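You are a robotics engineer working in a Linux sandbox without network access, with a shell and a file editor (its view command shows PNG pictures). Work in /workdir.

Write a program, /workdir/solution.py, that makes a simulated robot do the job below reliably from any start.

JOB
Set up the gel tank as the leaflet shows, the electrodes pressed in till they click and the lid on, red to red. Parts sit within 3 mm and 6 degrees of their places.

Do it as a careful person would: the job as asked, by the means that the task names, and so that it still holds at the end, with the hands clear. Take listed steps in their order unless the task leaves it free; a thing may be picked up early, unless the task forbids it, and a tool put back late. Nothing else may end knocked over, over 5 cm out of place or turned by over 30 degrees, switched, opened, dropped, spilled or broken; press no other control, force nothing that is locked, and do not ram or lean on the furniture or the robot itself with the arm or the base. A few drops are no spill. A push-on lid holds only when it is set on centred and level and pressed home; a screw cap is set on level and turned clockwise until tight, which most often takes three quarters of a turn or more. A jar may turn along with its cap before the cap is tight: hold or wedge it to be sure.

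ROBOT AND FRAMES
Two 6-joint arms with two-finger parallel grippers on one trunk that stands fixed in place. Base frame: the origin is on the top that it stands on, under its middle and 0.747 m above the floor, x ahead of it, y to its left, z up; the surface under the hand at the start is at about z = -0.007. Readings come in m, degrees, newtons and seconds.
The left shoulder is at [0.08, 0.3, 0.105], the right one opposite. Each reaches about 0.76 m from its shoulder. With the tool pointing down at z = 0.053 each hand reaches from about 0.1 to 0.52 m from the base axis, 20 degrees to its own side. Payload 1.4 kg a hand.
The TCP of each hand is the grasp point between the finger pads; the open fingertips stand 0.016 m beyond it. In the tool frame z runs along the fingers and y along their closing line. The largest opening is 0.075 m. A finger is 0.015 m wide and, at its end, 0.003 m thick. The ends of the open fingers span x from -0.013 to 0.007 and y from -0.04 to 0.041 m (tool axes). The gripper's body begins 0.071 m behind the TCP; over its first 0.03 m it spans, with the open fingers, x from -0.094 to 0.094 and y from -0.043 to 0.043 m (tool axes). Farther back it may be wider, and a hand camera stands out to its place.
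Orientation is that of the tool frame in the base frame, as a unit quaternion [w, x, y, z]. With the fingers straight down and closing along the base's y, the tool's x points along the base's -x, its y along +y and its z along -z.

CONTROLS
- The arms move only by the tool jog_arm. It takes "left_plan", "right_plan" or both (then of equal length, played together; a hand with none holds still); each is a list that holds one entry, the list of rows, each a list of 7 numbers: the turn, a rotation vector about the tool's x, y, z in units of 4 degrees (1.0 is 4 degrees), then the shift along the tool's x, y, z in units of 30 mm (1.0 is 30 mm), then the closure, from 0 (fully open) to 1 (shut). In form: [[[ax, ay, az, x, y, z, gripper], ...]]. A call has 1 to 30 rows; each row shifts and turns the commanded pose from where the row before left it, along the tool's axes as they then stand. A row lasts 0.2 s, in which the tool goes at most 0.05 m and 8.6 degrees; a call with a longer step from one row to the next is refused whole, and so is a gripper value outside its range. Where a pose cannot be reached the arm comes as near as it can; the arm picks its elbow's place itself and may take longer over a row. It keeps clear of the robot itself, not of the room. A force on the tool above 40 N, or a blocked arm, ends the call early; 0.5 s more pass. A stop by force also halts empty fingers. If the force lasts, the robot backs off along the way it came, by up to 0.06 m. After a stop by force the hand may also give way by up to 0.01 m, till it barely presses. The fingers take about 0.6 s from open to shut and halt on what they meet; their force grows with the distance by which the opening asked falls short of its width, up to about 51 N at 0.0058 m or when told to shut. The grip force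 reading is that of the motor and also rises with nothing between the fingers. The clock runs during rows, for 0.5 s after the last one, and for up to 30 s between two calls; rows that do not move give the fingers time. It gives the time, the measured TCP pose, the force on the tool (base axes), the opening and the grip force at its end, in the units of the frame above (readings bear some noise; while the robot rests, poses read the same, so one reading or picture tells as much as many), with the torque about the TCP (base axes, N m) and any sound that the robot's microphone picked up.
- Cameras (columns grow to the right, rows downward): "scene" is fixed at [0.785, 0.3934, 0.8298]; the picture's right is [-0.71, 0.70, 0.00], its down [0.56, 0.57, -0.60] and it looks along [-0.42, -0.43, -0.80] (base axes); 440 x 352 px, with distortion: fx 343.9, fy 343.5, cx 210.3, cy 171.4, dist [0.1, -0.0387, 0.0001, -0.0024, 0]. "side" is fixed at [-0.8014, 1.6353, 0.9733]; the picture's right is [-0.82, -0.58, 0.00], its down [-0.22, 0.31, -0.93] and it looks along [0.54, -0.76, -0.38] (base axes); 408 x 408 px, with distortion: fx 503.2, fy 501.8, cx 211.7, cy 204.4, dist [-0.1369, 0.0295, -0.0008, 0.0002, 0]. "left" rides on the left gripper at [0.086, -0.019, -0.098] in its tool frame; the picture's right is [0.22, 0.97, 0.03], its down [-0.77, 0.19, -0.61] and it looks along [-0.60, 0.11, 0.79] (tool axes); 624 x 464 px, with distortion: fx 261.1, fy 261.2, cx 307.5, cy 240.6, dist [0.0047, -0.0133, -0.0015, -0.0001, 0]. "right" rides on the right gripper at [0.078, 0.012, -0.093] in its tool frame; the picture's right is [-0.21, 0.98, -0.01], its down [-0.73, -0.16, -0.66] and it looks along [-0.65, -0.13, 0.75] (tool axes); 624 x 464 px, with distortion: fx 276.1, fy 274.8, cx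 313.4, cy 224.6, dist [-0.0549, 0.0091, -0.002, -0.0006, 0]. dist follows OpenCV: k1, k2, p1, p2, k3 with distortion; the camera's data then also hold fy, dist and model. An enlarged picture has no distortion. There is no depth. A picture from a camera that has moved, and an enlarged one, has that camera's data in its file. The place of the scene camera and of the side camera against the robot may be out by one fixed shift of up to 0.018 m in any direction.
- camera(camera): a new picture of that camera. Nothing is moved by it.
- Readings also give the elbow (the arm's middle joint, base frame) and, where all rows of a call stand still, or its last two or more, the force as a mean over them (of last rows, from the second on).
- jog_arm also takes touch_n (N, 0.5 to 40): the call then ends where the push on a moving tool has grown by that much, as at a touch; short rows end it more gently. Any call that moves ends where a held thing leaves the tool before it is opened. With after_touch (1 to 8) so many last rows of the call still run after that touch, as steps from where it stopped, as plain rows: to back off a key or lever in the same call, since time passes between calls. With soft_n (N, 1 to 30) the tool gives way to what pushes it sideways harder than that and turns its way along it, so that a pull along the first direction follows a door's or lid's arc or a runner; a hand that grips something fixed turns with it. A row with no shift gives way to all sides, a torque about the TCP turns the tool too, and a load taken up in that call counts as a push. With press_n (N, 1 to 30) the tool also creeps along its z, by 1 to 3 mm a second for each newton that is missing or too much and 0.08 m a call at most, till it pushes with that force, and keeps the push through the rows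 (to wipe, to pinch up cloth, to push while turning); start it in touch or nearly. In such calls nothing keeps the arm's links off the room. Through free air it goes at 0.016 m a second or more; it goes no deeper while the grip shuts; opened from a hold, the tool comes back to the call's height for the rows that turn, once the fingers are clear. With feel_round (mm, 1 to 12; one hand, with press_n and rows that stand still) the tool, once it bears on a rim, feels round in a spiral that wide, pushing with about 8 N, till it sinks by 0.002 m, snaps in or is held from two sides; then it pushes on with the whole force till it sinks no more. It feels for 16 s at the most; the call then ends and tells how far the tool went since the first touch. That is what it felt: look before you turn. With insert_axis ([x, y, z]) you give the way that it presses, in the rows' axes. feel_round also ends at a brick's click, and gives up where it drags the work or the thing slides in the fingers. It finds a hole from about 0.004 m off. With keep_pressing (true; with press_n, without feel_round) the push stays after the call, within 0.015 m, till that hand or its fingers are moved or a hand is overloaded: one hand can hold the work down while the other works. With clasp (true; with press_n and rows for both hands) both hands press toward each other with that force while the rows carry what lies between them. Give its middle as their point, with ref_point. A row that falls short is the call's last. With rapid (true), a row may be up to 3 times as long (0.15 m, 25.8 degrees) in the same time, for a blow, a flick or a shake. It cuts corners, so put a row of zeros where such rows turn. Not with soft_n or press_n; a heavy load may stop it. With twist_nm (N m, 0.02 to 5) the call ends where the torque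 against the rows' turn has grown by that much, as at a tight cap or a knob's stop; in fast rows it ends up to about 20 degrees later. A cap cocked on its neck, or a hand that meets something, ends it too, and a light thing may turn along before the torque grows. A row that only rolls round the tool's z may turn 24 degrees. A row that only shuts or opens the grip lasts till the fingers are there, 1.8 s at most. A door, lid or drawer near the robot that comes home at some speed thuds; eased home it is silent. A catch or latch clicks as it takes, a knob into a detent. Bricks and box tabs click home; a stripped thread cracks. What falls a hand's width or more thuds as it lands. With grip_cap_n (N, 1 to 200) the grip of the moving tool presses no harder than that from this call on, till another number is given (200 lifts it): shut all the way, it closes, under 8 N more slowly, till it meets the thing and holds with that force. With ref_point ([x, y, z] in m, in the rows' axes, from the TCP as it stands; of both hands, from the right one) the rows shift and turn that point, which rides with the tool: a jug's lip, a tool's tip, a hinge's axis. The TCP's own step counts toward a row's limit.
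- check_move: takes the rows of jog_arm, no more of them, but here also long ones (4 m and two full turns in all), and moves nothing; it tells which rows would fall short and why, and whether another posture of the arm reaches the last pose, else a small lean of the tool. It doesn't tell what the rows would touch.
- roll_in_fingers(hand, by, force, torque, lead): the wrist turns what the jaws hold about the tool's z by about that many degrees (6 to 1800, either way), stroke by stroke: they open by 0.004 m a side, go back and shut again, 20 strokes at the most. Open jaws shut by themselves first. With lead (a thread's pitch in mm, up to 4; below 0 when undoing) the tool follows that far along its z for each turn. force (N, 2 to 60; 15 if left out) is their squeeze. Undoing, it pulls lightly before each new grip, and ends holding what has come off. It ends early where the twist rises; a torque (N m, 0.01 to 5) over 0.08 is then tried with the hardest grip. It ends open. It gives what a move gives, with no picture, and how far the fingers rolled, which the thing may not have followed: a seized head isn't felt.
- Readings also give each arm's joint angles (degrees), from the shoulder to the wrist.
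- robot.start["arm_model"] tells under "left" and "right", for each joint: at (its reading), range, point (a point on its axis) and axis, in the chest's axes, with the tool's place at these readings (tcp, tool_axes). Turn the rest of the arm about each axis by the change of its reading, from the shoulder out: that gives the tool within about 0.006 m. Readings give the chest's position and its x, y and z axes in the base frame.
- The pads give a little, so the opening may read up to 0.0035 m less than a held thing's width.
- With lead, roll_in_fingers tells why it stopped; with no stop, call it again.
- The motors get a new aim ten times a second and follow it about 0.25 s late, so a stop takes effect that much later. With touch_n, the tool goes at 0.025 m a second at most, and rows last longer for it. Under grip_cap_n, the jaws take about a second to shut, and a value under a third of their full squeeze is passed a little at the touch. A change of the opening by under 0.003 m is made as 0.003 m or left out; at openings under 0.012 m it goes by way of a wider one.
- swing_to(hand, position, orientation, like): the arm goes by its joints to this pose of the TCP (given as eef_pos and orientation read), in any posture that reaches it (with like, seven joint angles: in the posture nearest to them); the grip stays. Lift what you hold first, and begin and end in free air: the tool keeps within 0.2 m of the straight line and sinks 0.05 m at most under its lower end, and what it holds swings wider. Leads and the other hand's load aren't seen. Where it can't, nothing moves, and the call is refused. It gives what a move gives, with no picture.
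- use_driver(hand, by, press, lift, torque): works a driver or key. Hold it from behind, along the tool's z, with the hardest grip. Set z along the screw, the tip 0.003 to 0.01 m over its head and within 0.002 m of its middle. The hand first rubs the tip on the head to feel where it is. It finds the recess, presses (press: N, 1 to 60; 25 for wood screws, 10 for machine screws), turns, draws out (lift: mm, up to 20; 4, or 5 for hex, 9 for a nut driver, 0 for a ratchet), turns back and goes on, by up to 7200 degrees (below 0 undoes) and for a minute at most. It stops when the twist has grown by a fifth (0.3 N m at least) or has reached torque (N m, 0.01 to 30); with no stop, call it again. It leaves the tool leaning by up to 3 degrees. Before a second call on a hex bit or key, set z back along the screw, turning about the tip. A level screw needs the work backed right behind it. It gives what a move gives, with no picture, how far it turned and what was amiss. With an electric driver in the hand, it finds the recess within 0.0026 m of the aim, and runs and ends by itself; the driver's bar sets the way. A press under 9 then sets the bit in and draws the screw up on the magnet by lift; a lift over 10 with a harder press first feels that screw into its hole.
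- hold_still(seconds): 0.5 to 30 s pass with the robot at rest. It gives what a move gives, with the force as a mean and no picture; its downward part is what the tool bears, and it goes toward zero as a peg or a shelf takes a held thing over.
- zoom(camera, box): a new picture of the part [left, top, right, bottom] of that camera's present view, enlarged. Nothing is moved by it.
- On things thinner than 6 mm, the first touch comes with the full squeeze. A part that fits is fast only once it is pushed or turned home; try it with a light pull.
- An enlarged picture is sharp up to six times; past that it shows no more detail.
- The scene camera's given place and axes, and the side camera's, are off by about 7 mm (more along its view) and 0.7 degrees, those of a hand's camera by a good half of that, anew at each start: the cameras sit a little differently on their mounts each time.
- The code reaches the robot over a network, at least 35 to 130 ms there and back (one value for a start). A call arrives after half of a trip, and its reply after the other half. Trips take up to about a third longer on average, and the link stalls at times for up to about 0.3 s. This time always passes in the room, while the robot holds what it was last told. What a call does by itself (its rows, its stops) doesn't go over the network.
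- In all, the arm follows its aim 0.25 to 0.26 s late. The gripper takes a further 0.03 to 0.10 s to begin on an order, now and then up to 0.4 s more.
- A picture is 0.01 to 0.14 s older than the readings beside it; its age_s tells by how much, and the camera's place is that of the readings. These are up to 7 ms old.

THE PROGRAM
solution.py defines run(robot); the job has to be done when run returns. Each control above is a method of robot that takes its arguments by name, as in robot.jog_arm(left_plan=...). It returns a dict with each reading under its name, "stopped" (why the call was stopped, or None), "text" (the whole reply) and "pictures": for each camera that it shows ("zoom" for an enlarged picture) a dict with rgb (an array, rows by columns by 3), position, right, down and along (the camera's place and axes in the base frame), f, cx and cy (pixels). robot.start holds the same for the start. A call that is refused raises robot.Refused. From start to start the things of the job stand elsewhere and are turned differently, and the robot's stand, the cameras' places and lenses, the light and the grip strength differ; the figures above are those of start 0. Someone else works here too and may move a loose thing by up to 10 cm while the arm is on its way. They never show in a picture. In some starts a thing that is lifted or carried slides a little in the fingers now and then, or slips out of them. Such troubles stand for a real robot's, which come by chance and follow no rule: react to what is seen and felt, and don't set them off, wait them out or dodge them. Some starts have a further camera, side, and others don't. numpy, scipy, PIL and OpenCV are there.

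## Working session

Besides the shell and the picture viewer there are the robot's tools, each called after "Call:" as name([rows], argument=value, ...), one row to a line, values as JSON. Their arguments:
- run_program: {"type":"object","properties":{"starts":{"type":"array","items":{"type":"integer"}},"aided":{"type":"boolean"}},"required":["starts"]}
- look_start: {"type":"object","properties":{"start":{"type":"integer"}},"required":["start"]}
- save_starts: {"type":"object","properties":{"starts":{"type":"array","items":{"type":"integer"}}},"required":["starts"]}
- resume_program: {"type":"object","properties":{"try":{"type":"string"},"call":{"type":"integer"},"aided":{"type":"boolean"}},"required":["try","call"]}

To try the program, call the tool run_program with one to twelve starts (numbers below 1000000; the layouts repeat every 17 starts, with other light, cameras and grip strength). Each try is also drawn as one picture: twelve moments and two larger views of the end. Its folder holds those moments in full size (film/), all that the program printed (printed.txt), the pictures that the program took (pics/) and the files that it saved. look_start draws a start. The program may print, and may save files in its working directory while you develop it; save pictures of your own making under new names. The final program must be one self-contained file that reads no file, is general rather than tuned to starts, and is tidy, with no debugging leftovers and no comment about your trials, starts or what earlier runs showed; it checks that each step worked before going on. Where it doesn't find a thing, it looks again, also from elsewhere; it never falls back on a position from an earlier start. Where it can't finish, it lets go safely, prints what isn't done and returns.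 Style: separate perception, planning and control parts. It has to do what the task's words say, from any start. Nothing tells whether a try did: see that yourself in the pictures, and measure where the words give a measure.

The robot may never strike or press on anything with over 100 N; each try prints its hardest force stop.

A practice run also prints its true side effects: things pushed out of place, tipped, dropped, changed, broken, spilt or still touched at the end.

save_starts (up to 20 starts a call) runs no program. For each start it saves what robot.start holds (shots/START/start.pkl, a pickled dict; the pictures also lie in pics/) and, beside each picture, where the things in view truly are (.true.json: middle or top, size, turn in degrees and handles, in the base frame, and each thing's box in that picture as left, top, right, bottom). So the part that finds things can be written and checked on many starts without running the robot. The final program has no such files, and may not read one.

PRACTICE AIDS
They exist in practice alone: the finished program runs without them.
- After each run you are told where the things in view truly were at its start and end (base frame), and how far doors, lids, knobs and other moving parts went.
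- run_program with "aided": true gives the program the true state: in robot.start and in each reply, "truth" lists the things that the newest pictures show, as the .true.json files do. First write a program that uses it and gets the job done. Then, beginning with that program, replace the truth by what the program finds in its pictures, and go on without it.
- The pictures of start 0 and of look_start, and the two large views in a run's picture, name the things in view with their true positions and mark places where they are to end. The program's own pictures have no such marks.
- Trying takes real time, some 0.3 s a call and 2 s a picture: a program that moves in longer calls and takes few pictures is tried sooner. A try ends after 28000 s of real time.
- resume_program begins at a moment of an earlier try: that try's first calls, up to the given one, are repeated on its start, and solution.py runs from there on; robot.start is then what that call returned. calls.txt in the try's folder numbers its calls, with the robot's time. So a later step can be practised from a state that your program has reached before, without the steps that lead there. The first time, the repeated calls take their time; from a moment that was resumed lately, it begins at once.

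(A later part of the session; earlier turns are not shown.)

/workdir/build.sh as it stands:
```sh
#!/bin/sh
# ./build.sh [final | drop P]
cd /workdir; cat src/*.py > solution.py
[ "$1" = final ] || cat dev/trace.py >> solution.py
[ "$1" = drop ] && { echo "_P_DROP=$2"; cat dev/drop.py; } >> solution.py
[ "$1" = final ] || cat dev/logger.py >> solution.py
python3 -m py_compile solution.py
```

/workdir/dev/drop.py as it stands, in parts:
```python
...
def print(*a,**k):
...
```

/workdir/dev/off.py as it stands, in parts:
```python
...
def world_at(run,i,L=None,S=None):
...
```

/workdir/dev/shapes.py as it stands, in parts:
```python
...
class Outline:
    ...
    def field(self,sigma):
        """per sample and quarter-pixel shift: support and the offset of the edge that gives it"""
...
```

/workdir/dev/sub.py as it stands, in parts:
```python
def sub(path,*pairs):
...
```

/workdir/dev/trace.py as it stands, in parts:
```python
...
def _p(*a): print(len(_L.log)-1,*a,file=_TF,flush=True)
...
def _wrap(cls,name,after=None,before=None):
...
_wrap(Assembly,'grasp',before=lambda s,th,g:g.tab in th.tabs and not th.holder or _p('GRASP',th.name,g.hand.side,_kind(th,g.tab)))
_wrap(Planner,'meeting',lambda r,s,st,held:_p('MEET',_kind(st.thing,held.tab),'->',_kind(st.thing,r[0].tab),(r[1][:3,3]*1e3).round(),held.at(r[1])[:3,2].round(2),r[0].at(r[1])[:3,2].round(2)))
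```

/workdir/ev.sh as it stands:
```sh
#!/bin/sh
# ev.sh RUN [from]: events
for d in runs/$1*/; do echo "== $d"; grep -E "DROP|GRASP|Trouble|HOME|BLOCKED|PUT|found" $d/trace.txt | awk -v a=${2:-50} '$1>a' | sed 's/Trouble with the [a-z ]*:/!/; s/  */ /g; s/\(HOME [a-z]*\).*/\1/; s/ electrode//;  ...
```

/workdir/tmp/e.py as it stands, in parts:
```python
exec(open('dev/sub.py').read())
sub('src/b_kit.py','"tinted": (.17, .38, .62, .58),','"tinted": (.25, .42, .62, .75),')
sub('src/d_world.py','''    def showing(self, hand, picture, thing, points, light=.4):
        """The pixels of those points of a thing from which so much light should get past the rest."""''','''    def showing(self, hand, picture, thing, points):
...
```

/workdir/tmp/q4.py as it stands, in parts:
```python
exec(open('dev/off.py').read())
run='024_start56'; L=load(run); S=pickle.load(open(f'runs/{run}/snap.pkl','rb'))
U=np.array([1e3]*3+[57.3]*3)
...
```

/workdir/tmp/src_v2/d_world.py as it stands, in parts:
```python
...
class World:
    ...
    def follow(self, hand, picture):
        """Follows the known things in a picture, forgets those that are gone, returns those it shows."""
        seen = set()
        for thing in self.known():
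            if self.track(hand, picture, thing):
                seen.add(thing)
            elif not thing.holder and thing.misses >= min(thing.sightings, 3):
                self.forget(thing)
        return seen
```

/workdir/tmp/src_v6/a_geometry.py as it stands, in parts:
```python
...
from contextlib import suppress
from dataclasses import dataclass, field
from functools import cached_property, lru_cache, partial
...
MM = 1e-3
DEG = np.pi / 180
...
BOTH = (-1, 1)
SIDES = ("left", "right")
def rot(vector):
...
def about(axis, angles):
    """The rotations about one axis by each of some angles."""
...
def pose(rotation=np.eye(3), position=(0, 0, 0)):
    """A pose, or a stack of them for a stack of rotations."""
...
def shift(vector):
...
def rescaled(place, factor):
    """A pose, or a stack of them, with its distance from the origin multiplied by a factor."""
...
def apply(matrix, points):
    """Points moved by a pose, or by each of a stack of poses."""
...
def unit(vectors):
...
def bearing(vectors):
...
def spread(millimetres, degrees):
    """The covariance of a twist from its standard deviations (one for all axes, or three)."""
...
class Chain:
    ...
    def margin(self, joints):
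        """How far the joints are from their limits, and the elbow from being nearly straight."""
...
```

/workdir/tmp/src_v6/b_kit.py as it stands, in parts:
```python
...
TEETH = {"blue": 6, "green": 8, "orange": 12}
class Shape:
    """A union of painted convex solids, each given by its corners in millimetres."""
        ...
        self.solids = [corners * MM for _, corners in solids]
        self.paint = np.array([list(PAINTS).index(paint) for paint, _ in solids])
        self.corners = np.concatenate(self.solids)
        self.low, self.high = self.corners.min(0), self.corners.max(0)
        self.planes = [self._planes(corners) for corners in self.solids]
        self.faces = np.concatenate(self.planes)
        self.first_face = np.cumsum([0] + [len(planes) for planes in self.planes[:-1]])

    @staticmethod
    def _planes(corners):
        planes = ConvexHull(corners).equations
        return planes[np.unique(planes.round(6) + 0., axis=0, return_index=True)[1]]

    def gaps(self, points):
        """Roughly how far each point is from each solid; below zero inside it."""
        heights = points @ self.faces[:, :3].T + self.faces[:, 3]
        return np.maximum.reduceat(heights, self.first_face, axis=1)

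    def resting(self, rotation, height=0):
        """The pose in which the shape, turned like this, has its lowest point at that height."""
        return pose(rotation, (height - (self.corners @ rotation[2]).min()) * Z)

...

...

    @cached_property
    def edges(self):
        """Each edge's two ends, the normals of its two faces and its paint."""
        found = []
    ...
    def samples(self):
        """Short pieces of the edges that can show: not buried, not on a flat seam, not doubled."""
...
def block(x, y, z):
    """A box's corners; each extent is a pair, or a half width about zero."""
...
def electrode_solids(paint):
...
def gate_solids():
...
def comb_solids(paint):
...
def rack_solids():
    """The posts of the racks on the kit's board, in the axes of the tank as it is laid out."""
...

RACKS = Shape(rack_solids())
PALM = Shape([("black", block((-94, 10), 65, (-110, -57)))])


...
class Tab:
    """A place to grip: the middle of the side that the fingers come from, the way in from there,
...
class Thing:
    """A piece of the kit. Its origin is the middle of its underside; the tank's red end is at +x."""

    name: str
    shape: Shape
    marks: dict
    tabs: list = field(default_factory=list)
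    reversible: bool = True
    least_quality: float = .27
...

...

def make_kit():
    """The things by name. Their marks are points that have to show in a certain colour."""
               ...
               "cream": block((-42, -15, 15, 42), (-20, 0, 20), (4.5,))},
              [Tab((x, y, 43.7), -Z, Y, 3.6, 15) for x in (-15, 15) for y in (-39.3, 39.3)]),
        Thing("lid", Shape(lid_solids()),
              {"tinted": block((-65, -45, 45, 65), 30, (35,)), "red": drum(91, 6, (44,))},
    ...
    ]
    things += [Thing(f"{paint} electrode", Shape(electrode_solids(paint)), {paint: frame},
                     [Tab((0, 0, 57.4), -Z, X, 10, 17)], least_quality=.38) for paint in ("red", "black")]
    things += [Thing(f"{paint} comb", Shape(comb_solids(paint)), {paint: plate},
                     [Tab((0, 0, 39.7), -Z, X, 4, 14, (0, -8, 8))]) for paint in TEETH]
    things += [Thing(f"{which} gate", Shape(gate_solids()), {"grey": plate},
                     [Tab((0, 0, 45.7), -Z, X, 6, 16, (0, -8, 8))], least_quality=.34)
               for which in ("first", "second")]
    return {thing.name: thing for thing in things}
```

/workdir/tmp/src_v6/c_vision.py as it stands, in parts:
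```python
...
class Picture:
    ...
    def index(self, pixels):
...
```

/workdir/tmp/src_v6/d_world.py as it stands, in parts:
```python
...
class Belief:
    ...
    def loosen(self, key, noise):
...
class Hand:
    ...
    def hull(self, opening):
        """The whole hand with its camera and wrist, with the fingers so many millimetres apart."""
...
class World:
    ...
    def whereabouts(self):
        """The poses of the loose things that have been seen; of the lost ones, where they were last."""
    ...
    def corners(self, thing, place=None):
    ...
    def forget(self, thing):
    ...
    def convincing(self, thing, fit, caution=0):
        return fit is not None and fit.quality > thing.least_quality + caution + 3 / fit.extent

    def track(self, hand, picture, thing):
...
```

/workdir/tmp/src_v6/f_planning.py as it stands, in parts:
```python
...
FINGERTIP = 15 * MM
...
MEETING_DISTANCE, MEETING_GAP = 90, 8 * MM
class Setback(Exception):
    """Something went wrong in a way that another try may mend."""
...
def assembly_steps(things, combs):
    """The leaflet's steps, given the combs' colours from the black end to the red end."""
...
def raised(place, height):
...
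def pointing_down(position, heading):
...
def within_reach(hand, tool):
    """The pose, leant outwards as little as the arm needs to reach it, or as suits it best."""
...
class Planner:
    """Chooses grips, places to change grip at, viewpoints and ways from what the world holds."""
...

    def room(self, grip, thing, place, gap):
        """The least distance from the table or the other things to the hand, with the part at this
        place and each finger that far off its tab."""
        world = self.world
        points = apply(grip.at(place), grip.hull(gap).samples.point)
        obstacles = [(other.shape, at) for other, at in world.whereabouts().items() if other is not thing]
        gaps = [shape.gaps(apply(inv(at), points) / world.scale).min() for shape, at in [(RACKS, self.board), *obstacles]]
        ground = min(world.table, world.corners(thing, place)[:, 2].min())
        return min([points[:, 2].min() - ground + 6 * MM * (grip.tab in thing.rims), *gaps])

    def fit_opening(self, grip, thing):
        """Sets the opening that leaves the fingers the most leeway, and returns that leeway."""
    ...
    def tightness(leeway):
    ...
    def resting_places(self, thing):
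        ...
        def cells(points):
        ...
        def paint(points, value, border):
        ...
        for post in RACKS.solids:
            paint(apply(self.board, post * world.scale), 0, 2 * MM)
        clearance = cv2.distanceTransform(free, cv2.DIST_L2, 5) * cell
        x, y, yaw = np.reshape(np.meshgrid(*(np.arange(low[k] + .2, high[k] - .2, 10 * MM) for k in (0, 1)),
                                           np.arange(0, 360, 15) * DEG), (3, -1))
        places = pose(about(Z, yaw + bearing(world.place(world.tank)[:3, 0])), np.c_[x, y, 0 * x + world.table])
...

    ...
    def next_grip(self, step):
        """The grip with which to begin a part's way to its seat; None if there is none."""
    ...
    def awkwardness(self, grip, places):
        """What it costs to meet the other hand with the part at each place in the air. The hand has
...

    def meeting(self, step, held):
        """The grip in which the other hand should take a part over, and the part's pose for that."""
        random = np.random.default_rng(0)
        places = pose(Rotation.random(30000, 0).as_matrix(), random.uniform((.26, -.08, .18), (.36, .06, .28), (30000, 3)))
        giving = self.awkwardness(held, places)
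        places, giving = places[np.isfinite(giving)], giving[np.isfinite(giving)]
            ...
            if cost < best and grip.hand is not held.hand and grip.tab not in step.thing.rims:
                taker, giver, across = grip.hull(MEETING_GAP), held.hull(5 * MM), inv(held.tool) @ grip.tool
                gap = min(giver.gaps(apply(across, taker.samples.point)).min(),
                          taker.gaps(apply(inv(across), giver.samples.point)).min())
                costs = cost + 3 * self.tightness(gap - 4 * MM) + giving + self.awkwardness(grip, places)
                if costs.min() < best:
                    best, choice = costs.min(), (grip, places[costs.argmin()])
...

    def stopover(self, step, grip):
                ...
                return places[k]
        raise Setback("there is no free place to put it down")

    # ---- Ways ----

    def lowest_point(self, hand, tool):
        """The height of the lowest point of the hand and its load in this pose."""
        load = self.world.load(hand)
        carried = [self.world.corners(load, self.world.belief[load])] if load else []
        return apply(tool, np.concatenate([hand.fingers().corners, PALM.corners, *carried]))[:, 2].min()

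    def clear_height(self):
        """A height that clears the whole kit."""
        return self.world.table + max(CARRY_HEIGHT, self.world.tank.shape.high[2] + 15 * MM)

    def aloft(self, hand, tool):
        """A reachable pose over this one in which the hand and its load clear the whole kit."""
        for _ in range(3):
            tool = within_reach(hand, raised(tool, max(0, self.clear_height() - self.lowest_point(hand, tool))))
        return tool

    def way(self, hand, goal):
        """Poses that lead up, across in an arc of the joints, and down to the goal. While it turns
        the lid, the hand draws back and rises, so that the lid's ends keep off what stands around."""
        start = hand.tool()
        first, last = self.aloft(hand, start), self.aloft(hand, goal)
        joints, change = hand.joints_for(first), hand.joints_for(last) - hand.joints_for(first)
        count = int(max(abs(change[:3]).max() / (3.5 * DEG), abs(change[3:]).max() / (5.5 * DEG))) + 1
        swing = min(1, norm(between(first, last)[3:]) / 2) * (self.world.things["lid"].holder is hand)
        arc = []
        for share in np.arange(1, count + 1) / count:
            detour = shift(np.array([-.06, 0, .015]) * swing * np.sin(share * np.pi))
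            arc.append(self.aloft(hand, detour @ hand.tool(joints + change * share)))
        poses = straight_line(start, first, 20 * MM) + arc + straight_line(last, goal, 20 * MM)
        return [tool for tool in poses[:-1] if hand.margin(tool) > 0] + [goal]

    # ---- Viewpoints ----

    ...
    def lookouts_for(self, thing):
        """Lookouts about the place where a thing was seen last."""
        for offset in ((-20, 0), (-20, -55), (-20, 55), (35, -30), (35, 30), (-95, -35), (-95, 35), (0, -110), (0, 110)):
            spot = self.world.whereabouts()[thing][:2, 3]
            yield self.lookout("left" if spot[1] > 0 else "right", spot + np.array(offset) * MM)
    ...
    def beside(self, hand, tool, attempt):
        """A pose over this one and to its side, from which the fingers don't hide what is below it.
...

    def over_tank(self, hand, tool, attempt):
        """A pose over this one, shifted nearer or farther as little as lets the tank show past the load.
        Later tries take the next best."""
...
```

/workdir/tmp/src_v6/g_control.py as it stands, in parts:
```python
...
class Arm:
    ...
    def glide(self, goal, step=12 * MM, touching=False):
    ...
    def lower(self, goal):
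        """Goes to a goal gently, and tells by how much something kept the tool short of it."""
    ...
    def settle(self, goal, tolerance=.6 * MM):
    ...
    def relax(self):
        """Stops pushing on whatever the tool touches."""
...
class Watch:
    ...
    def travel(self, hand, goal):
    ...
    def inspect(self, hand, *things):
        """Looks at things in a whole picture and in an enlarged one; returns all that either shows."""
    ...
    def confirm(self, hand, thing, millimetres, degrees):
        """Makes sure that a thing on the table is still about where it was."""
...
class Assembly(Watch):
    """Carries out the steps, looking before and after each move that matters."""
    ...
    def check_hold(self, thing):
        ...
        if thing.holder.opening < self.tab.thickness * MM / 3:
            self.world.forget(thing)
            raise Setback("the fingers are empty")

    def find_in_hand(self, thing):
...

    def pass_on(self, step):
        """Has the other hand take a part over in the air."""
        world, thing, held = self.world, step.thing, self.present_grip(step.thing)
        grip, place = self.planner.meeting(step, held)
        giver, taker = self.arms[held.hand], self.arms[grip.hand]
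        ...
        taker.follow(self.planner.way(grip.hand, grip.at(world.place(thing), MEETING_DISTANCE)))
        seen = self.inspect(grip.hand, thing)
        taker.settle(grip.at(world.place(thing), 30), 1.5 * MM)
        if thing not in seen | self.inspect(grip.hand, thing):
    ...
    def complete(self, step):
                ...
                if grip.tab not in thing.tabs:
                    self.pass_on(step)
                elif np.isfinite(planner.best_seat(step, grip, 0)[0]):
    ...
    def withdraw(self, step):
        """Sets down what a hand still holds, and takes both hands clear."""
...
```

```bash
cd /workdir && cat > tmp/e1.py <<'E'
exec(open('dev/sub.py').read())
s=open('src/b_kit.py').read()
a=s.index('    @cached_property\n    def ends(self):'); b=s.index('def make_kit():')
s=s[:a].rstrip()+'''


def thin_part(name, solids, marks, tab, **more):
    """A flat part with a tab on top. It has an end on either side, and a rim wherever the fingers can
    close across a strip of it that is as wide as they are."""
    half, top, rims = max(corners[:, 0].max() for _, corners in solids), tab.top[2], []
    strips = [(Y, side * y, Z) for y in (9, 27, 34, 41) for side in BOTH] + [(Z, top - 8, Y), (Z, top - 2, Y)]
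    for along, at, closing in strips:
        span = np.concatenate([corners @ closing for _, corners in solids
                               if min(corners @ along) - 6.5 < at < max(corners @ along) + 6.5])
        middle = at * along + (span.min() + span.max()) / 2 * closing
        rims += [Tab(middle + side * half * X, -side * X, closing, np.ptp(span), 2 * half) for side in BOTH]
    ends = [Tab((0, side * 41.3, 16.5), -side * Y, X, 2 * half, 11) for side in BOTH]
    return Thing(name, Shape(solids), marks, [tab], ends, rims, **more)


'''+s[b:]
open('src/b_kit.py','w').write(s)
sub('src/b_kit.py','''    """A piece of the kit. Its origin is the middle of its underside; the tank's red end is at +x."""
''','''    """A piece of the kit. Its origin is the middle of its underside; the tank's red end is at +x.
    It is seated by a tab. Once it has fallen over it is picked up by a rim, and by an end one hand
    holds it while the other changes its grip."""
''','''    tabs: list = field(default_factory=list)
''','''    tabs: list = ()
    ends: list = ()
    rims: list = ()
''','''for x in (-15, 15) for y in (-39.3, 39.3)]),
''','''for x in (-15, 15) for y in (-39.3, 39.3)],
              rims=[Tab((0, side * y, z), way, X, 45.4, depth) for side in BOTH
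                    for y, z, way, depth in ((39.3, 43.7, -Z, 11), (41, 35, -side * Y, 6))]),
''','''    things += [Thing(f"{paint} electrode", Shape(electrode_solids(paint)), {paint: frame},
                     [Tab((0, 0, 57.4), -Z, X, 10, 17)], least_quality=.38) for paint in ("red", "black")]
    things += [Thing(f"{paint} comb", Shape(comb_solids(paint)), {paint: plate},
                     [Tab((0, 0, 39.7), -Z, X, 4, 14, (0, -8, 8))]) for paint in TEETH]
    things += [Thing(f"{which} gate", Shape(gate_solids()), {"grey": plate},
                     [Tab((0, 0, 45.7), -Z, X, 6, 16, (0, -8, 8))], least_quality=.34)
               for which in ("first", "second")]
''','''    things += [thin_part(f"{paint} electrode", electrode_solids(paint), {paint: frame},
                         Tab((0, 0, 57.4), -Z, X, 10, 17), least_quality=.38) for paint in ("red", "black")]
    things += [thin_part(f"{paint} comb", comb_solids(paint), {paint: plate},
                         Tab((0, 0, 39.7), -Z, X, 4, 14, (0, -8, 8))) for paint in TEETH]
    things += [thin_part(f"{which} gate", gate_solids(), {"grey": plate},
                         Tab((0, 0, 45.7), -Z, X, 6, 16, (0, -8, 8)), least_quality=.34)
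               for which in ("first", "second")]
''','''RACKS = Shape(rack_solids())
''','''RACKS = Shape(rack_solids())
BOARD = Shape([("white", block(360, (-75, 185), (-8, -5)))])
''')
sub('src/a_geometry.py','from dataclasses import dataclass, field','from dataclasses import dataclass')
sub('src/d_world.py','''        return fit is not None and fit.quality > thing.least_quality + caution + 3 / fit.extent
''','''        """Whether a fit shows the thing. Less is asked where the fingers feel that it is there."""
        least = Thing.least_quality if thing.holder else thing.least_quality
        return fit is not None and fit.quality > least + caution + 3 / fit.extent
''')
sub('src/f_planning.py','''    def room(self, grip, thing, place, gap):
        """The least distance from the table or the other things to the hand, with the part at this
        place and each finger that far off its tab."""
        world = self.world
        points = apply(grip.at(place), grip.hull(gap).samples.point)
        obstacles = [(other.shape, at) for other, at in world.whereabouts().items() if other is not thing]
        gaps = [shape.gaps(apply(inv(at), points) / world.scale).min() for shape, at in [(RACKS, self.board), *obstacles]]
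        ground = min(world.table, world.corners(thing, place)[:, 2].min())
        return min([points[:, 2].min() - ground + 6 * MM * (grip.tab in thing.rims), *gaps])
''','''    def clearance(self, points, thing):
        """The least distance from some points to all but one of the things, the racks and the board's edge."""
        obstacles = [(other.shape, at) for other, at in self.world.whereabouts().items() if other is not thing]
        return min(shape.gaps(apply(inv(at), points) / self.world.scale).min()
                   for shape, at in [(RACKS, self.board), (BOARD, self.board), *obstacles])

    def room(self, grip, thing, place, gap):
        """The least distance from the table or the other things to the hand, with the part at this
        place and each finger that far off its tab."""
        points = apply(grip.at(place), grip.hull(gap).samples.point)
        ground = min(self.world.table, self.world.corners(thing, place)[:, 2].min())
        return min(points[:, 2].min() - ground + 6 * MM * (grip.tab in thing.rims), self.clearance(points, thing))
''','''            paint(apply(self.board, post * world.scale), 0, 2 * MM)
''','''            paint(apply(self.board, post * world.scale), 0, 2 * MM)
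        if thing.is_thin:
            cv2.polylines(free, [cv2.convexHull(cells(apply(self.board, BOARD.corners * world.scale)))], True, 0)
''','''    def meeting(self, step, held):
        """The grip in which the other hand should take a part over, and the part's pose for that."""
        random = np.random.default_rng(0)
        places = pose(Rotation.random(30000, 0).as_matrix(), random.uniform((.26, -.08, .18), (.36, .06, .28), (30000, 3)))
''','''    @staticmethod
    def apart(held, grip, tool):
        """The distance from the hand that holds a part to the other, given its tool in the part's axes."""
        taker, giver, across = grip.hull(MEETING_GAP), held.hull(5 * MM), inv(held.tool) @ tool
        return min(giver.gaps(apply(across, taker.samples.point)).min(),
                   taker.gaps(apply(inv(across), giver.samples.point)).min())

    def meeting(self, step, held, attempt):
        """The grip in which the other hand should take a part over, and the part's pose for that."""
        spots = np.random.default_rng(attempt).uniform((.26, -.08, .18), (.36, .06, .28), (30000, 3))
        places = pose(Rotation.random(len(spots), attempt).as_matrix(), spots)
''','''                taker, giver, across = grip.hull(MEETING_GAP), held.hull(5 * MM), inv(held.tool) @ grip.tool
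                gap = min(giver.gaps(apply(across, taker.samples.point)).min(),
                          taker.gaps(apply(inv(across), giver.samples.point)).min())
                costs = cost + 3 * self.tightness(gap - 4 * MM) + giving + self.awkwardness(grip, places)
''','''                cost += 3 * self.tightness(self.apart(held, grip, grip.tool) - 4 * MM)
                costs = cost + giving + self.awkwardness(grip, places)
''','''        raise Setback("there is no free place to put it down")
''','''        raise Setback("there is no free place to put it down")

    def escapes(self, thing):
        """The shifts on the table that run a part into nothing, each with how much they free it."""
        world = self.world
        points = apply(world.place(thing), thing.shape.samples.point[::2] * world.scale)
        astray = (world.place(thing) - world.place(world.tank))[:3, 3]
        for way in about(Z, np.arange(0, 360, 20) * DEG) @ X:
            least = min(self.clearance(points, thing), 4 * MM) - 1.5 * MM
            for distance in np.arange(5, 50, 5) * MM:
                gap = self.clearance(points + distance * way, thing)
                if gap < least:
                    break
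                if distance > 12 * MM:
                    yield min(gap, 25 * MM) + distance * (.3 - astray @ way), distance * way

    def shove(self, thing, attempt):
        """For a part that can't be gripped: a hand, the pose in the part's axes from which its shut
        fingers can push it into the open, and the shift that does so."""
        world, random = self.world, np.random.default_rng(attempt)
        place, best, choice = world.place(thing), -np.inf, None
        points = apply(place, thing.shape.samples.point * world.scale)
        for gain, step in sorted(self.escapes(thing), key=lambda escape: -escape[0])[:40]:
            for touched in random.choice(points, 60):
                hand, lever = world.hands[random.choice(SIDES)], np.cross(touched - points.mean(0), unit(step))[2]
                tips = touched - 12 * MM * unit(step) - min(8 * MM, touched[2] - points[:, 2].min()) * Z
                heading = bearing(tips - hand.chain.foot) + random.uniform(-1.6, 1.6)
                tool = within_reach(hand, pointing_down(tips, heading)) @ shift(-FINGERTIP * Z)
                fingers = apply(tool, hand.hull(0).samples.point)
                merit = gain - abs(lever) / 2 - (tips[2] - world.table) / 5
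                if merit > best and min(hand.margin(tool), hand.margin(shift(step) @ tool)) > DEG \\
                        and thing.shape.gaps(apply(inv(place), fingers) / world.scale).min() > 2 * MM \\
                        and all(self.clearance(fingers + share * step, thing) > 2 * MM for share in (0, .3, .6, 1)):
                    best, choice = merit, (hand, inv(place) @ tool, step)
        return choice
''','''        for offset in ((-20, 0), (-20, -55), (-20, 55), (35, -30), (35, 30), (-95, -35), (-95, 35), (0, -110), (0, 110)):
''','''        for offset in ((-20, 0), (-20, -55), (-20, 55), (35, -30), (35, 30), (85, 0), (0, -110), (0, 110),
                       (-95, 35), (-95, -35)):
''','''    def over_tank(self, hand, tool, attempt):
''','''    def meeting_views(self, thing, held, grip):
        """Poses in a part's axes from which the hand that takes it over sees it from either side."""
        views = [grip.at(np.eye(4), MEETING_DISTANCE) @ shift(aside * MM * Y) for aside in (0, 40, -40)]
        return views[:1] + [view for view in views[1:] if self.apart(held, grip, view) > 20 * MM
                            and grip.hand.margin(self.world.place(thing) @ view) > DEG]

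    def over_tank(self, hand, tool, attempt):
''')
sub('src/g_control.py','''    def pass_on(self, step):
''','''    def shove(self, thing, attempt):
        """Gently pushes a part that can't be gripped into the open."""
        world, planner = self.world, self.planner
        plan = planner.shove(thing, attempt)
        if plan:
            hand, tool, step = plan
            arm = self.arms[hand]
            arm.opening = 0
            self.travel(hand, planner.beside(hand, world.place(thing) @ tool, attempt))
            self.confirm(hand, thing, 4, 4)
            arm.glide(planner.aloft(hand, world.place(thing) @ tool))
            self.confirm(hand, thing, .5, .5)
            arm.settle(raised(world.place(thing) @ tool, 20 * MM))
            if arm.lower(raised(world.place(thing) @ tool, -2 * MM)) < 6 * MM:
                for share in (.25, .5, .75, 1):
                    if arm.lower(shift(share * step) @ world.place(thing) @ tool) > 7 * MM:
                        break
            arm.relax()
            arm.glide(shift(-5 * MM * unit(step)) @ raised(hand.tool(), 5 * MM))
        world.forget(thing)
        raise Setback("no arm can grip it as it lies")

    def pass_on(self, step, attempt):
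''','self.planner.meeting(step, held)','self.planner.meeting(step, held, attempt)','''        seen = self.inspect(grip.hand, thing)
        taker.settle(''','''        seen = set()
        for view in self.planner.meeting_views(thing, held, grip)[::-1]:
            taker.glide(world.place(thing) @ view)
            if thing not in seen:
                world.belief.loosen(held.hand.play, spread(7, 3))
            seen |= self.inspect(grip.hand, thing)
        taker.settle(''','''                        self.world.forget(thing)
                        raise Setback("no arm can take it to its seat from where it seems to be")
''','''                        self.shove(thing, attempt)
''','self.pass_on(step)','self.pass_on(step, attempt)')
sub('dev/trace.py',"lambda r,s,st,held:","lambda r,s,st,held,*a:")
open('dev/trace.py','a').write('''_wrap(Planner,'shove',lambda r,s,th,*a:_p('SHOVE',th.name,r and (r[0].side,((s.world.place(th)@r[1])[:3,3]*1e3).round(),(r[2]*1e3).round())))
''')
open('dev/drop.py','a').write('''_complete0=Assembly.complete
Assembly.TRIES=9
def _complete(s,step):
    try: _complete0(s,step)
    except Defeat as e:
        print('SKIP',e); _p('Trouble SKIP',e); s.withdraw(step)
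        if step.thing.name=='tray': raise
Assembly.complete=_complete
''')
E
python3 tmp/e1.py && sed -i 's/DROP|GRASP|/DROP|SHOVE|GRASP|/' ev.sh tr.sh && cat tmp/q3.py
```

```text
exec(open('dev/off.py').read())
run='021_start41'; L=load(run); S=pickle.load(open(f'runs/{run}/snap.pkl','rb')); ims=[]
for i in (357,358,[j for j in S if isinstance(j,int) and 119<j and L[j][0]=='camera'][0]):
    P=Picture(list(L[i][2]['pictures'].values())[0]); ims.append(crop_fit(P,RACKS,S[i]['things']['tank'],size=620))
cv2.imwrite('tmp/m.png',np.vstack([cv2.copyMakeBorder(im,0,0,0,640-im.shape[1],0) for im in ims]))
W,h,P=world_at(run,353); PL=Planner(W); st=assembly_steps(W.things,list(TEETH))[5]; t=time.process_time()
g=PL.next_grip(st); print(g.hand.side,g.tab,g.cost,g.opening,PL.fit_opening(g,st.thing),time.process_time()-t)
```

```bash
cd /workdir && export OMP_NUM_THREADS=1; cat > tmp/q5.py <<'E'
exec(open('dev/off.py').read())
def kind(th,tab): return 'tab' if tab in th.tabs else 'end' if tab in th.ends else 'rim%d'%th.rims.index(tab)
run='023_start41'; W,h,P=world_at(run,303); PL=Planner(W); st=assembly_steps(W.things,list(TEETH))[2]; t=time.process_time()
g=PL.next_grip(st); print(g and (g.hand.side,kind(st.thing,g.tab),g.cost,g.opening,PL.fit_opening(g,st.thing)),time.process_time()-t)
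if g:
    g2,pl=PL.meeting(st,g,0); print(g2.tab,len(PL.meeting_views(st.thing,g,g2)))
r=PL.shove(st.thing,0); print(r and (r[0].side,((W.place(st.thing)@r[1]@shift(FINGERTIP*Z))[:3,3]*1e3).round(),(r[2]*1e3).round()),time.process_time()-t)
W,h,P=world_at('024_start56',278); PL=Planner(W); st=assembly_steps(W.things,list(TEETH))[5]; th=st.thing; rng=np.random.default_rng(1); n=0
while n<25:
    T=shift([rng.uniform(.24,.38),rng.uniform(-.47,-.27),0])@rescaled(th.shape.resting(rot(rng.uniform(0,7)*Z)@rot(np.pi/2*Y),W.table/W.scale),W.scale)
    c=PL.clearance(apply(T,th.shape.samples.point*W.scale),th)
    if not 0<c<4*MM: continue
    n+=1; W.belief.mean[th]=T; g=PL.next_grip(st); t=time.process_time(); r=PL.shove(th,0)
    print((T[:3,3]*1e3).round(),g and (kind(th,g.tab),round(PL.fit_opening(g,th)*1e3,1)),r and (r[0].side,((T@r[1]@shift(FINGERTIP*Z))[:3,3]*1e3).round(),(r[2]*1e3).round()),round(time.process_time()-t,1))
E
python3 tmp/q5.py
```

```text
('left', 'rim3', 0.16000000000000003, np.float64(0.05790687718842075), np.float64(0.007)) 1.35145608
Tab(top=(-15, -39.3, 43.7), way=array([-0., -0., -1.]), closing=array([0., 1., 0.]), thickness=3.6, depth=15, slides=(0,)) 1
('right', array([357., -72.,  11.]), array([  8., -44.,   0.])) 4.0971335589999995
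[ 249. -342.    8.] ('rim6', np.float64(4.8)) ('right', array([ 230., -378.,    6.]), array([15., 13.,  0.])) 0.3
[ 261. -306.    8.] ('rim4', np.float64(5.0)) ('right', array([ 214., -335.,    6.]), array([38., 14.,  0.])) 1.1
[ 375. -440.    8.] ('rim12', np.float64(6.5)) None 0.0
[ 356. -457.    8.] ('rim8', np.float64(6.5)) ('right', array([ 390., -418.,    6.]), array([-20., -35.,   0.])) 0.9
[ 263. -395.    8.] ('rim14', np.float64(6.5)) ('right', array([ 249., -418.,    6.]), array([-3., 15.,  0.])) 1.0
[ 342. -339.    8.] ('rim8', np.float64(6.1)) ('right', array([ 355., -325.,    6.]), array([-33.,  12.,   0.])) 1.0
[ 338. -444.    8.] ('rim6', np.float64(6.4)) ('right', array([ 339., -462.,    6.]), array([-7., 13.,  0.])) 0.6
[ 322. -302.    8.] ('rim14', np.float64(5.8)) ('right', array([ 278., -329.,    6.]), array([42., 15.,  0.])) 0.6
[ 348. -365.    8.] ('rim8', np.float64(6.5)) ('right', array([ 402., -372.,    6.]), array([-23.,   9.,   0.])) 0.4
[ 328. -331.    8.] ('rim12', np.float64(3.7)) ('right', array([ 337., -327.,    6.]), array([-15.,   0.,   0.])) 1.3
[ 258. -425.    8.] ('rim12', np.float64(6.5)) ('right', array([ 269., -424.,    6.]), array([-45.,   0.,   0.])) 1.2
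[ 294. -312.    8.] ('rim16', np.float64(3.8)) ('right', array([ 331., -333.,    6.]), array([-33.,  12.,   0.])) 0.8
[ 361. -324.    8.] ('rim6', np.float64(6.5)) ('right', array([ 398., -338.,    6.]), array([-15.,   0.,   0.])) 0.3
[ 262. -368.    8.] ('rim10', np.float64(5.6)) ('right', array([ 226., -329.,    6.]), array([ 11., -10.,   0.])) 1.0
[ 300. -333.    8.] ('rim8', np.float64(2.6)) ('right', array([ 341., -314.,    6.]), array([-35.,   0.,   0.])) 0.7
[ 270. -387.    8.] ('rim18', np.float64(6.5)) ('right', array([ 282., -419.,    6.]), array([-27.,  22.,   0.])) 1.7
[ 356. -458.    8.] ('rim6', np.float64(6.2)) ('right', array([ 384., -489.,    6.]), array([-15.,  26.,   0.])) 0.2
[ 375. -319.    8.] ('rim12', np.float64(6.4)) ('right', array([ 332., -308.,    6.]), array([19., 16.,  0.])) 0.5
[ 346. -457.    8.] ('rim18', np.float64(6.5)) ('right', array([ 369., -475.,    6.]), array([-10.,  17.,   0.])) 0.2
[ 268. -421.    8.] ('rim18', np.float64(6.5)) ('right', array([ 277., -424.,    6.]), array([-42.,  15.,   0.])) 1.2
[ 354. -285.    8.] ('rim14', np.float64(6.5)) ('right', array([ 395., -283.,    6.]), array([-38., -14.,   0.])) 0.9
[ 262. -382.    8.] ('rim18', np.float64(6.5)) ('right', array([ 263., -424.,    6.]), array([-6., 34.,  0.])) 1.6
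[ 329. -394.    8.] ('rim12', np.float64(2.8)) ('right', array([ 380., -405.,    6.]), array([-20.,   0.,   0.])) 0.3
[ 307. -342.    8.] ('rim12', np.float64(3.0)) ('right', array([ 260., -325.,    6.]), array([19., -7.,  0.])) 1.6
[ 378. -389.    8.] ('rim4', np.float64(6.5)) ('right', array([ 411., -345.,    6.]), array([-23., -19.,   0.])) 0.2
```

```bash
cd /workdir && ./build.sh drop .7
```

```text
(no output)
```

Call:
run_program(starts=[41,42], aided=true)

```text
start 41: the program ran to its end; ended at 1218 s after 729 calls; force stops 0; side effects: gt green was dropped, not set down; picture: runs/025_start41/film.png
truly, at the start (base frame, m): gel tray middle [0.47, -0.299, 0.023], turned 50.0 degrees; casting gate middle [0.416, -0.374, 0.024], turned 111.0 degrees; casting gate middle [0.406, -0.421, 0.024], turned 99.0 degrees; blue gel comb middle [0.282, -0.392, 0.025], turned -88.0 degrees; green gel comb middle [0.279, -0.304, 0.025], turned 92.0 degrees; orange gel comb middle [0.281, -0.348, 0.025], turned 92.0 degrees; gel tank lid middle [0.371, 0.119, 0.029], turned 96.0 degrees; black electrode middle [0.263, 0.122, 0.037], turned -88.0 degrees; red electrode middle [0.266, 0.059, 0.037], turned 92.0 degrees; teal lab t-shirt middle [0.31, 0.395, 0.04], its own corners (two of the hem, then the upper outer ends) [[0.348, 0.494, -0.004], [0.331, 0.462, -0.004], [0.266, 0.491, 0.025], [0.28, 0.49, -0.002]], the middle of its top edge [0.29, 0.336, 0.073], 12% lying open; gel tank kit board middle [0.333, -0.123, 0.01], turned -88.0 degrees; gel tank leaflet middle [0.602, 0.215, 0.127], turned -84.0 degrees; gel tank middle [0.279, -0.125, 0.026], turned -88.0 degrees
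truly, at the end (base frame, m): gel tray middle [0.279, -0.125, 0.047], turned 92.0 degrees; casting gate middle [0.282, -0.18, 0.048], turned 92.0 degrees; casting gate middle [0.277, -0.069, 0.048], turned 92.0 degrees; blue gel comb middle [0.279, -0.096, 0.05], turned -88.0 degrees; green gel comb middle [0.29, -0.252, 0.008], turned 100.0 degrees; orange gel comb middle [0.288, -0.317, 0.004], turned 6.0 degrees; gel tank lid middle [0.28, -0.124, 0.069], turned -88.0 degrees; black electrode middle [0.276, -0.037, 0.049], turned -88.0 degrees; red electrode middle [0.283, -0.213, 0.049], turned 92.0 degrees; teal lab t-shirt middle [0.31, 0.393, 0.037], its own corners (two of the hem, then the upper outer ends) [[0.348, 0.494, -0.004], [0.331, 0.462, -0.004], [0.266, 0.489, 0.024], [0.28, 0.489, -0.002]], the middle of its top edge [0.291, 0.324, 0.061], 13% lying open; gel tank middle [0.279, -0.125, 0.026], turned -88.0 degrees; gel tank kit board middle [0.333, -0.123, 0.01], turned -88.0 degrees; gel tank leaflet middle [0.602, 0.215, 0.127], turned -84.0 degrees
SKIP the green comb is nowhere to be seen
SKIP the orange comb is nowhere to be seen
calls 730 cpu 293

start 42: the program ran to its end; ended at 1490 s after 1175 calls; force stops 0; side effects: none; picture: runs/025_start42/film.png
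truly, at the start (base frame, m): gel tray middle [0.493, -0.267, 0.021], turned -23.0 degrees; casting gate middle [0.449, -0.393, 0.022], turned -56.0 degrees; casting gate middle [0.461, -0.435, 0.022], turned 98.0 degrees; blue gel comb middle [0.315, -0.395, 0.023], turned -84.0 degrees; green gel comb middle [0.31, -0.343, 0.021], turned 82.0 degrees; orange gel comb middle [0.306, -0.309, 0.023], turned 96.0 degrees; gel tank lid middle [0.374, 0.113, 0.027], turned 98.0 degrees; black electrode middle [0.261, 0.111, 0.035], turned -84.0 degrees; red electrode middle [0.267, 0.049, 0.035], turned 96.0 degrees; teal lab t-shirt middle [0.287, 0.389, 0.038], its own corners (two of the hem, then the upper outer ends) [[0.318, 0.491, -0.006], [0.304, 0.458, -0.006], [0.237, 0.481, 0.023], [0.251, 0.482, -0.003]], the middle of its top edge [0.272, 0.329, 0.071], 12% lying open; gel tank kit board middle [0.346, -0.126, 0.008], turned -84.0 degrees; gel tank middle [0.294, -0.132, 0.024], turned -84.0 degrees; gel tank leaflet middle [0.601, 0.173, 0.125], turned -83.0 degrees
truly, at the end (base frame, m): gel tray middle [0.293, -0.13, 0.044], turned 96.0 degrees; casting gate middle [0.288, -0.076, 0.045], turned -84.0 degrees; casting gate middle [0.299, -0.186, 0.045], turned -84.0 degrees; blue gel comb middle [0.287, -0.133, 0.045], turned -70.0 degrees; green gel comb middle [0.288, 0.142, 0.008], turned -30.0 degrees; orange gel comb middle [0.297, -0.159, 0.048], turned 96.0 degrees; gel tank lid middle [0.293, -0.131, 0.067], turned -84.0 degrees; black electrode middle [0.284, -0.044, 0.047], turned 96.0 degrees; red electrode middle [0.303, -0.217, 0.047], turned 96.0 degrees; teal lab t-shirt middle [0.287, 0.389, 0.038], its own corners (two of the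 hem, then the upper outer ends) [[0.318, 0.491, -0.006], [0.304, 0.458, -0.006], [0.237, 0.481, 0.023], [0.251, 0.481, -0.004]], the middle of its top edge [0.272, 0.328, 0.07], 12% lying open; gel tank middle [0.293, -0.131, 0.024], turned -84.0 degrees; gel tank kit board middle [0.346, -0.125, 0.008], turned -84.0 degrees; gel tank leaflet middle [0.601, 0.173, 0.125], turned -83.0 degrees
SKIP the blue comb is nowhere to be seen
SKIP the green comb could not be seated
calls 1176 cpu 260
```

```bash
cd /workdir && ./ev.sh 025 50 4000
```

```text
== runs/025_start41/
67 DROP red 6 18;72 found red [269. 60. 3.] -178 up [0. 0.01 1. ];95 found tray [ 470. -299. -1.] -41 up [ 0.07 -0.05 1. ];106 HOME red;136 HOME black;156 DROP tray 17 17;160 found tray [ 287. -125. 39.] 0 up [-0. 0.33 0.95];193 HOME tray;233 HOME first;258 DROP second 3 16;262 found second [ 422. -372. 0.] -159 up [0.03 0.01 1. ];301 HOME second;320 DROP blue 7 22;330 found blue [ 379. -278. 13.] 33 up [-0.24 -0.87 0.44];335 found blue [ 406. -271. 3.] 10 up [-1. -0.02 0. ];348 GRASP blue right rim12;374 GRASP blue left tab;403 HOME blue;425 DROP green 9 16;435 found green [ 291. -250. -0.] 10 up [0.04 0. 1. ];496 found green [ 328. -308. 47.] -94 up [-0.77 0.63 -0.08];507 found green [ 248. -247. 28.] 104 up [-0.62 0.77 0.12];518 found green [ 315. -240. 34.] -100 up [-0.64 -0.76 0.13];534 Trouble SKIP the green is nowhere to be seen;550 DROP orange 7 17;554 found orange [ 265. -331. 19.] 167 up [-0.22 0.68 0.7 ];557 found orange [ 261. -337. 23.] -172 up [0.06 0.87 0.48];560 found orange [ 257. -327. 27.] 163 up [-0.29 0.68 0.68];573 found orange [ 268. -321. 41.] 151 up [-0.38 0.79 0.48];576 found orange [ 293. -334. 0.] 179 up [0.06 0. 1. ];581 found orange [ 266. -328. 20.] 155 up [-0.37 0.73 0.58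];661 Trouble SKIP the orange is nowhere to be seen;679 PUT lid [401. 10. 0.] 107;695 found orange [596. 36. -5.] 173 up [-0.09 0.03 1. ];723 HOME lid;

== runs/025_start42/
72 HOME red;96 DROP black 7 33;100 found black [269. 117. 22.] -179 up [-0.99 -0.02 -0.17];111 GRASP black left rim18;135 GRASP black right end;163 GRASP black left tab;201 HOME black;238 HOME tray;287 HOME first;313 DROP second 5 20;317 found second [ 445. -370. 3.] -66 up [-1. -0.03 0.05];329 GRASP second right rim16;356 GRASP second left tab;366 PUT second [281. 46. -2.] 6;406 HOME second;429 DROP blue 20 21;433 found blue [ 285. -136. 28.] 173 up [-0.01 0.59 0.8 ];438 found blue [ 276. -137. 40.] 171 up [-0.15 0.35 0.93];443 found blue [ 280. -136. 31.] 172 up [-0.06 0.33 0.94];452 found blue [ 273. -136. 34.] 173 up [-0.1 0.26 0.96];457 found blue [ 274. -133. 41.] 173 up [0.09 0.2 0.97];514 found blue [ 269. -133. 58.] 161 up [-0.22 0.74 0.64];530 found blue [ 270. -132. 30.] 75 up [-0.74 0.66 -0.11];541 Trouble SKIP the blue is nowhere to be seen;559 DROP green 8 18;567 found green [ 390. -343. 15.] 150 up [-0.54 0.69 0.49];576 found green [ 391. -353. 14.] 3 up [ 0.06 -0.76 0.64];579 found green [ 408. -344. 36.] -18 up [-0.55 -0.62 -0.56];590 found green [ 348. -354. 64.] 2 up [-0.63 -0.78 0.02];593 found green [ 421. -386. 2.] -170 up [-1. 0.02 -0.01];603 GRASP green right rim16;627 GRASP green left tab;642 PUT green [281. 146. -2.] 156;688 BLOCKED green [ 2.4 2.5 8.6 1.4 -0.7 0.2] scale 0.958;710 BLOCKED green [ 4.9 1.7 11.7 1.7 -1. 0. ] scale 0.958;732 BLOCKED green [ 3.2 0.4 10. 0.9 -1.5 -0.2] scale 0.958;746 BLOCKED green [ 1.1 3.4 8.6 1.2 -0.9 0. ] scale 0.958;769 BLOCKED green [ 1.5 -0.1 9.3 1.5 -0.3 -0.3] scale 0.958;773 ! it doesn't go into its seat.;798 BLOCKED green [ 0.8 1.6 8.2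 1.2 -0.9 0.1] scale 0.958;810 BLOCKED green [ 1.3 2.3 8.7 1.9 0.1 -0.1] scale 0.958;837 BLOCKED green [ 4.8 2.4 13.3 2. -1.5 -0.4] scale 0.958;854 BLOCKED green [ 5. 3. 13.5 1.8 -1.4 -0.2] scale 0.958;877 BLOCKED green [ 5.9 -1.2 13.1 1.4 -1.5 -0.4] scale 0.958;881 ! it doesn't go into its seat.;906 BLOCKED green [ 5.4 2. 14.1 2.1 -1.6 -0.2] scale 0.959;931 BLOCKED green [ 5.5 0.9 13.2 2.4 -0.9 -0.3] scale 0.959;964 BLOCKED green [ 0.3 0.7 13.6 1.7 -0.9 -0.5] scale 0.958;990 BLOCKED green [-0.6 1.5 12.6 1.1 -0.5 -0.2] scale 0.958;1022 BLOCKED green [-0.2 -2.3 13.2 1. -1. -0.2] scale 0.958;1026 ! it doesn't go into its seat.;1046 ! the hand met something.;1047 PUT green [281. 146. -2.] 156;1057 SHOVE green ('right', array([297., 182., 13.]), array([-23., -39.;1061 ! the green isn't where it was.;1061 Trouble SKIP the green could not be seated;1102 HOME orange;1127 PUT lid [411. -34. -2.] -69;1169 HOME lid;
```

```bash
cd /workdir && export OMP_NUM_THREADS=1; python3 dev/view.py 025_start41 4 .62 429 435o 436o 438o 554o 555o 557o 560o 573o 576o 577o 579o
```

```text
(no output)
```

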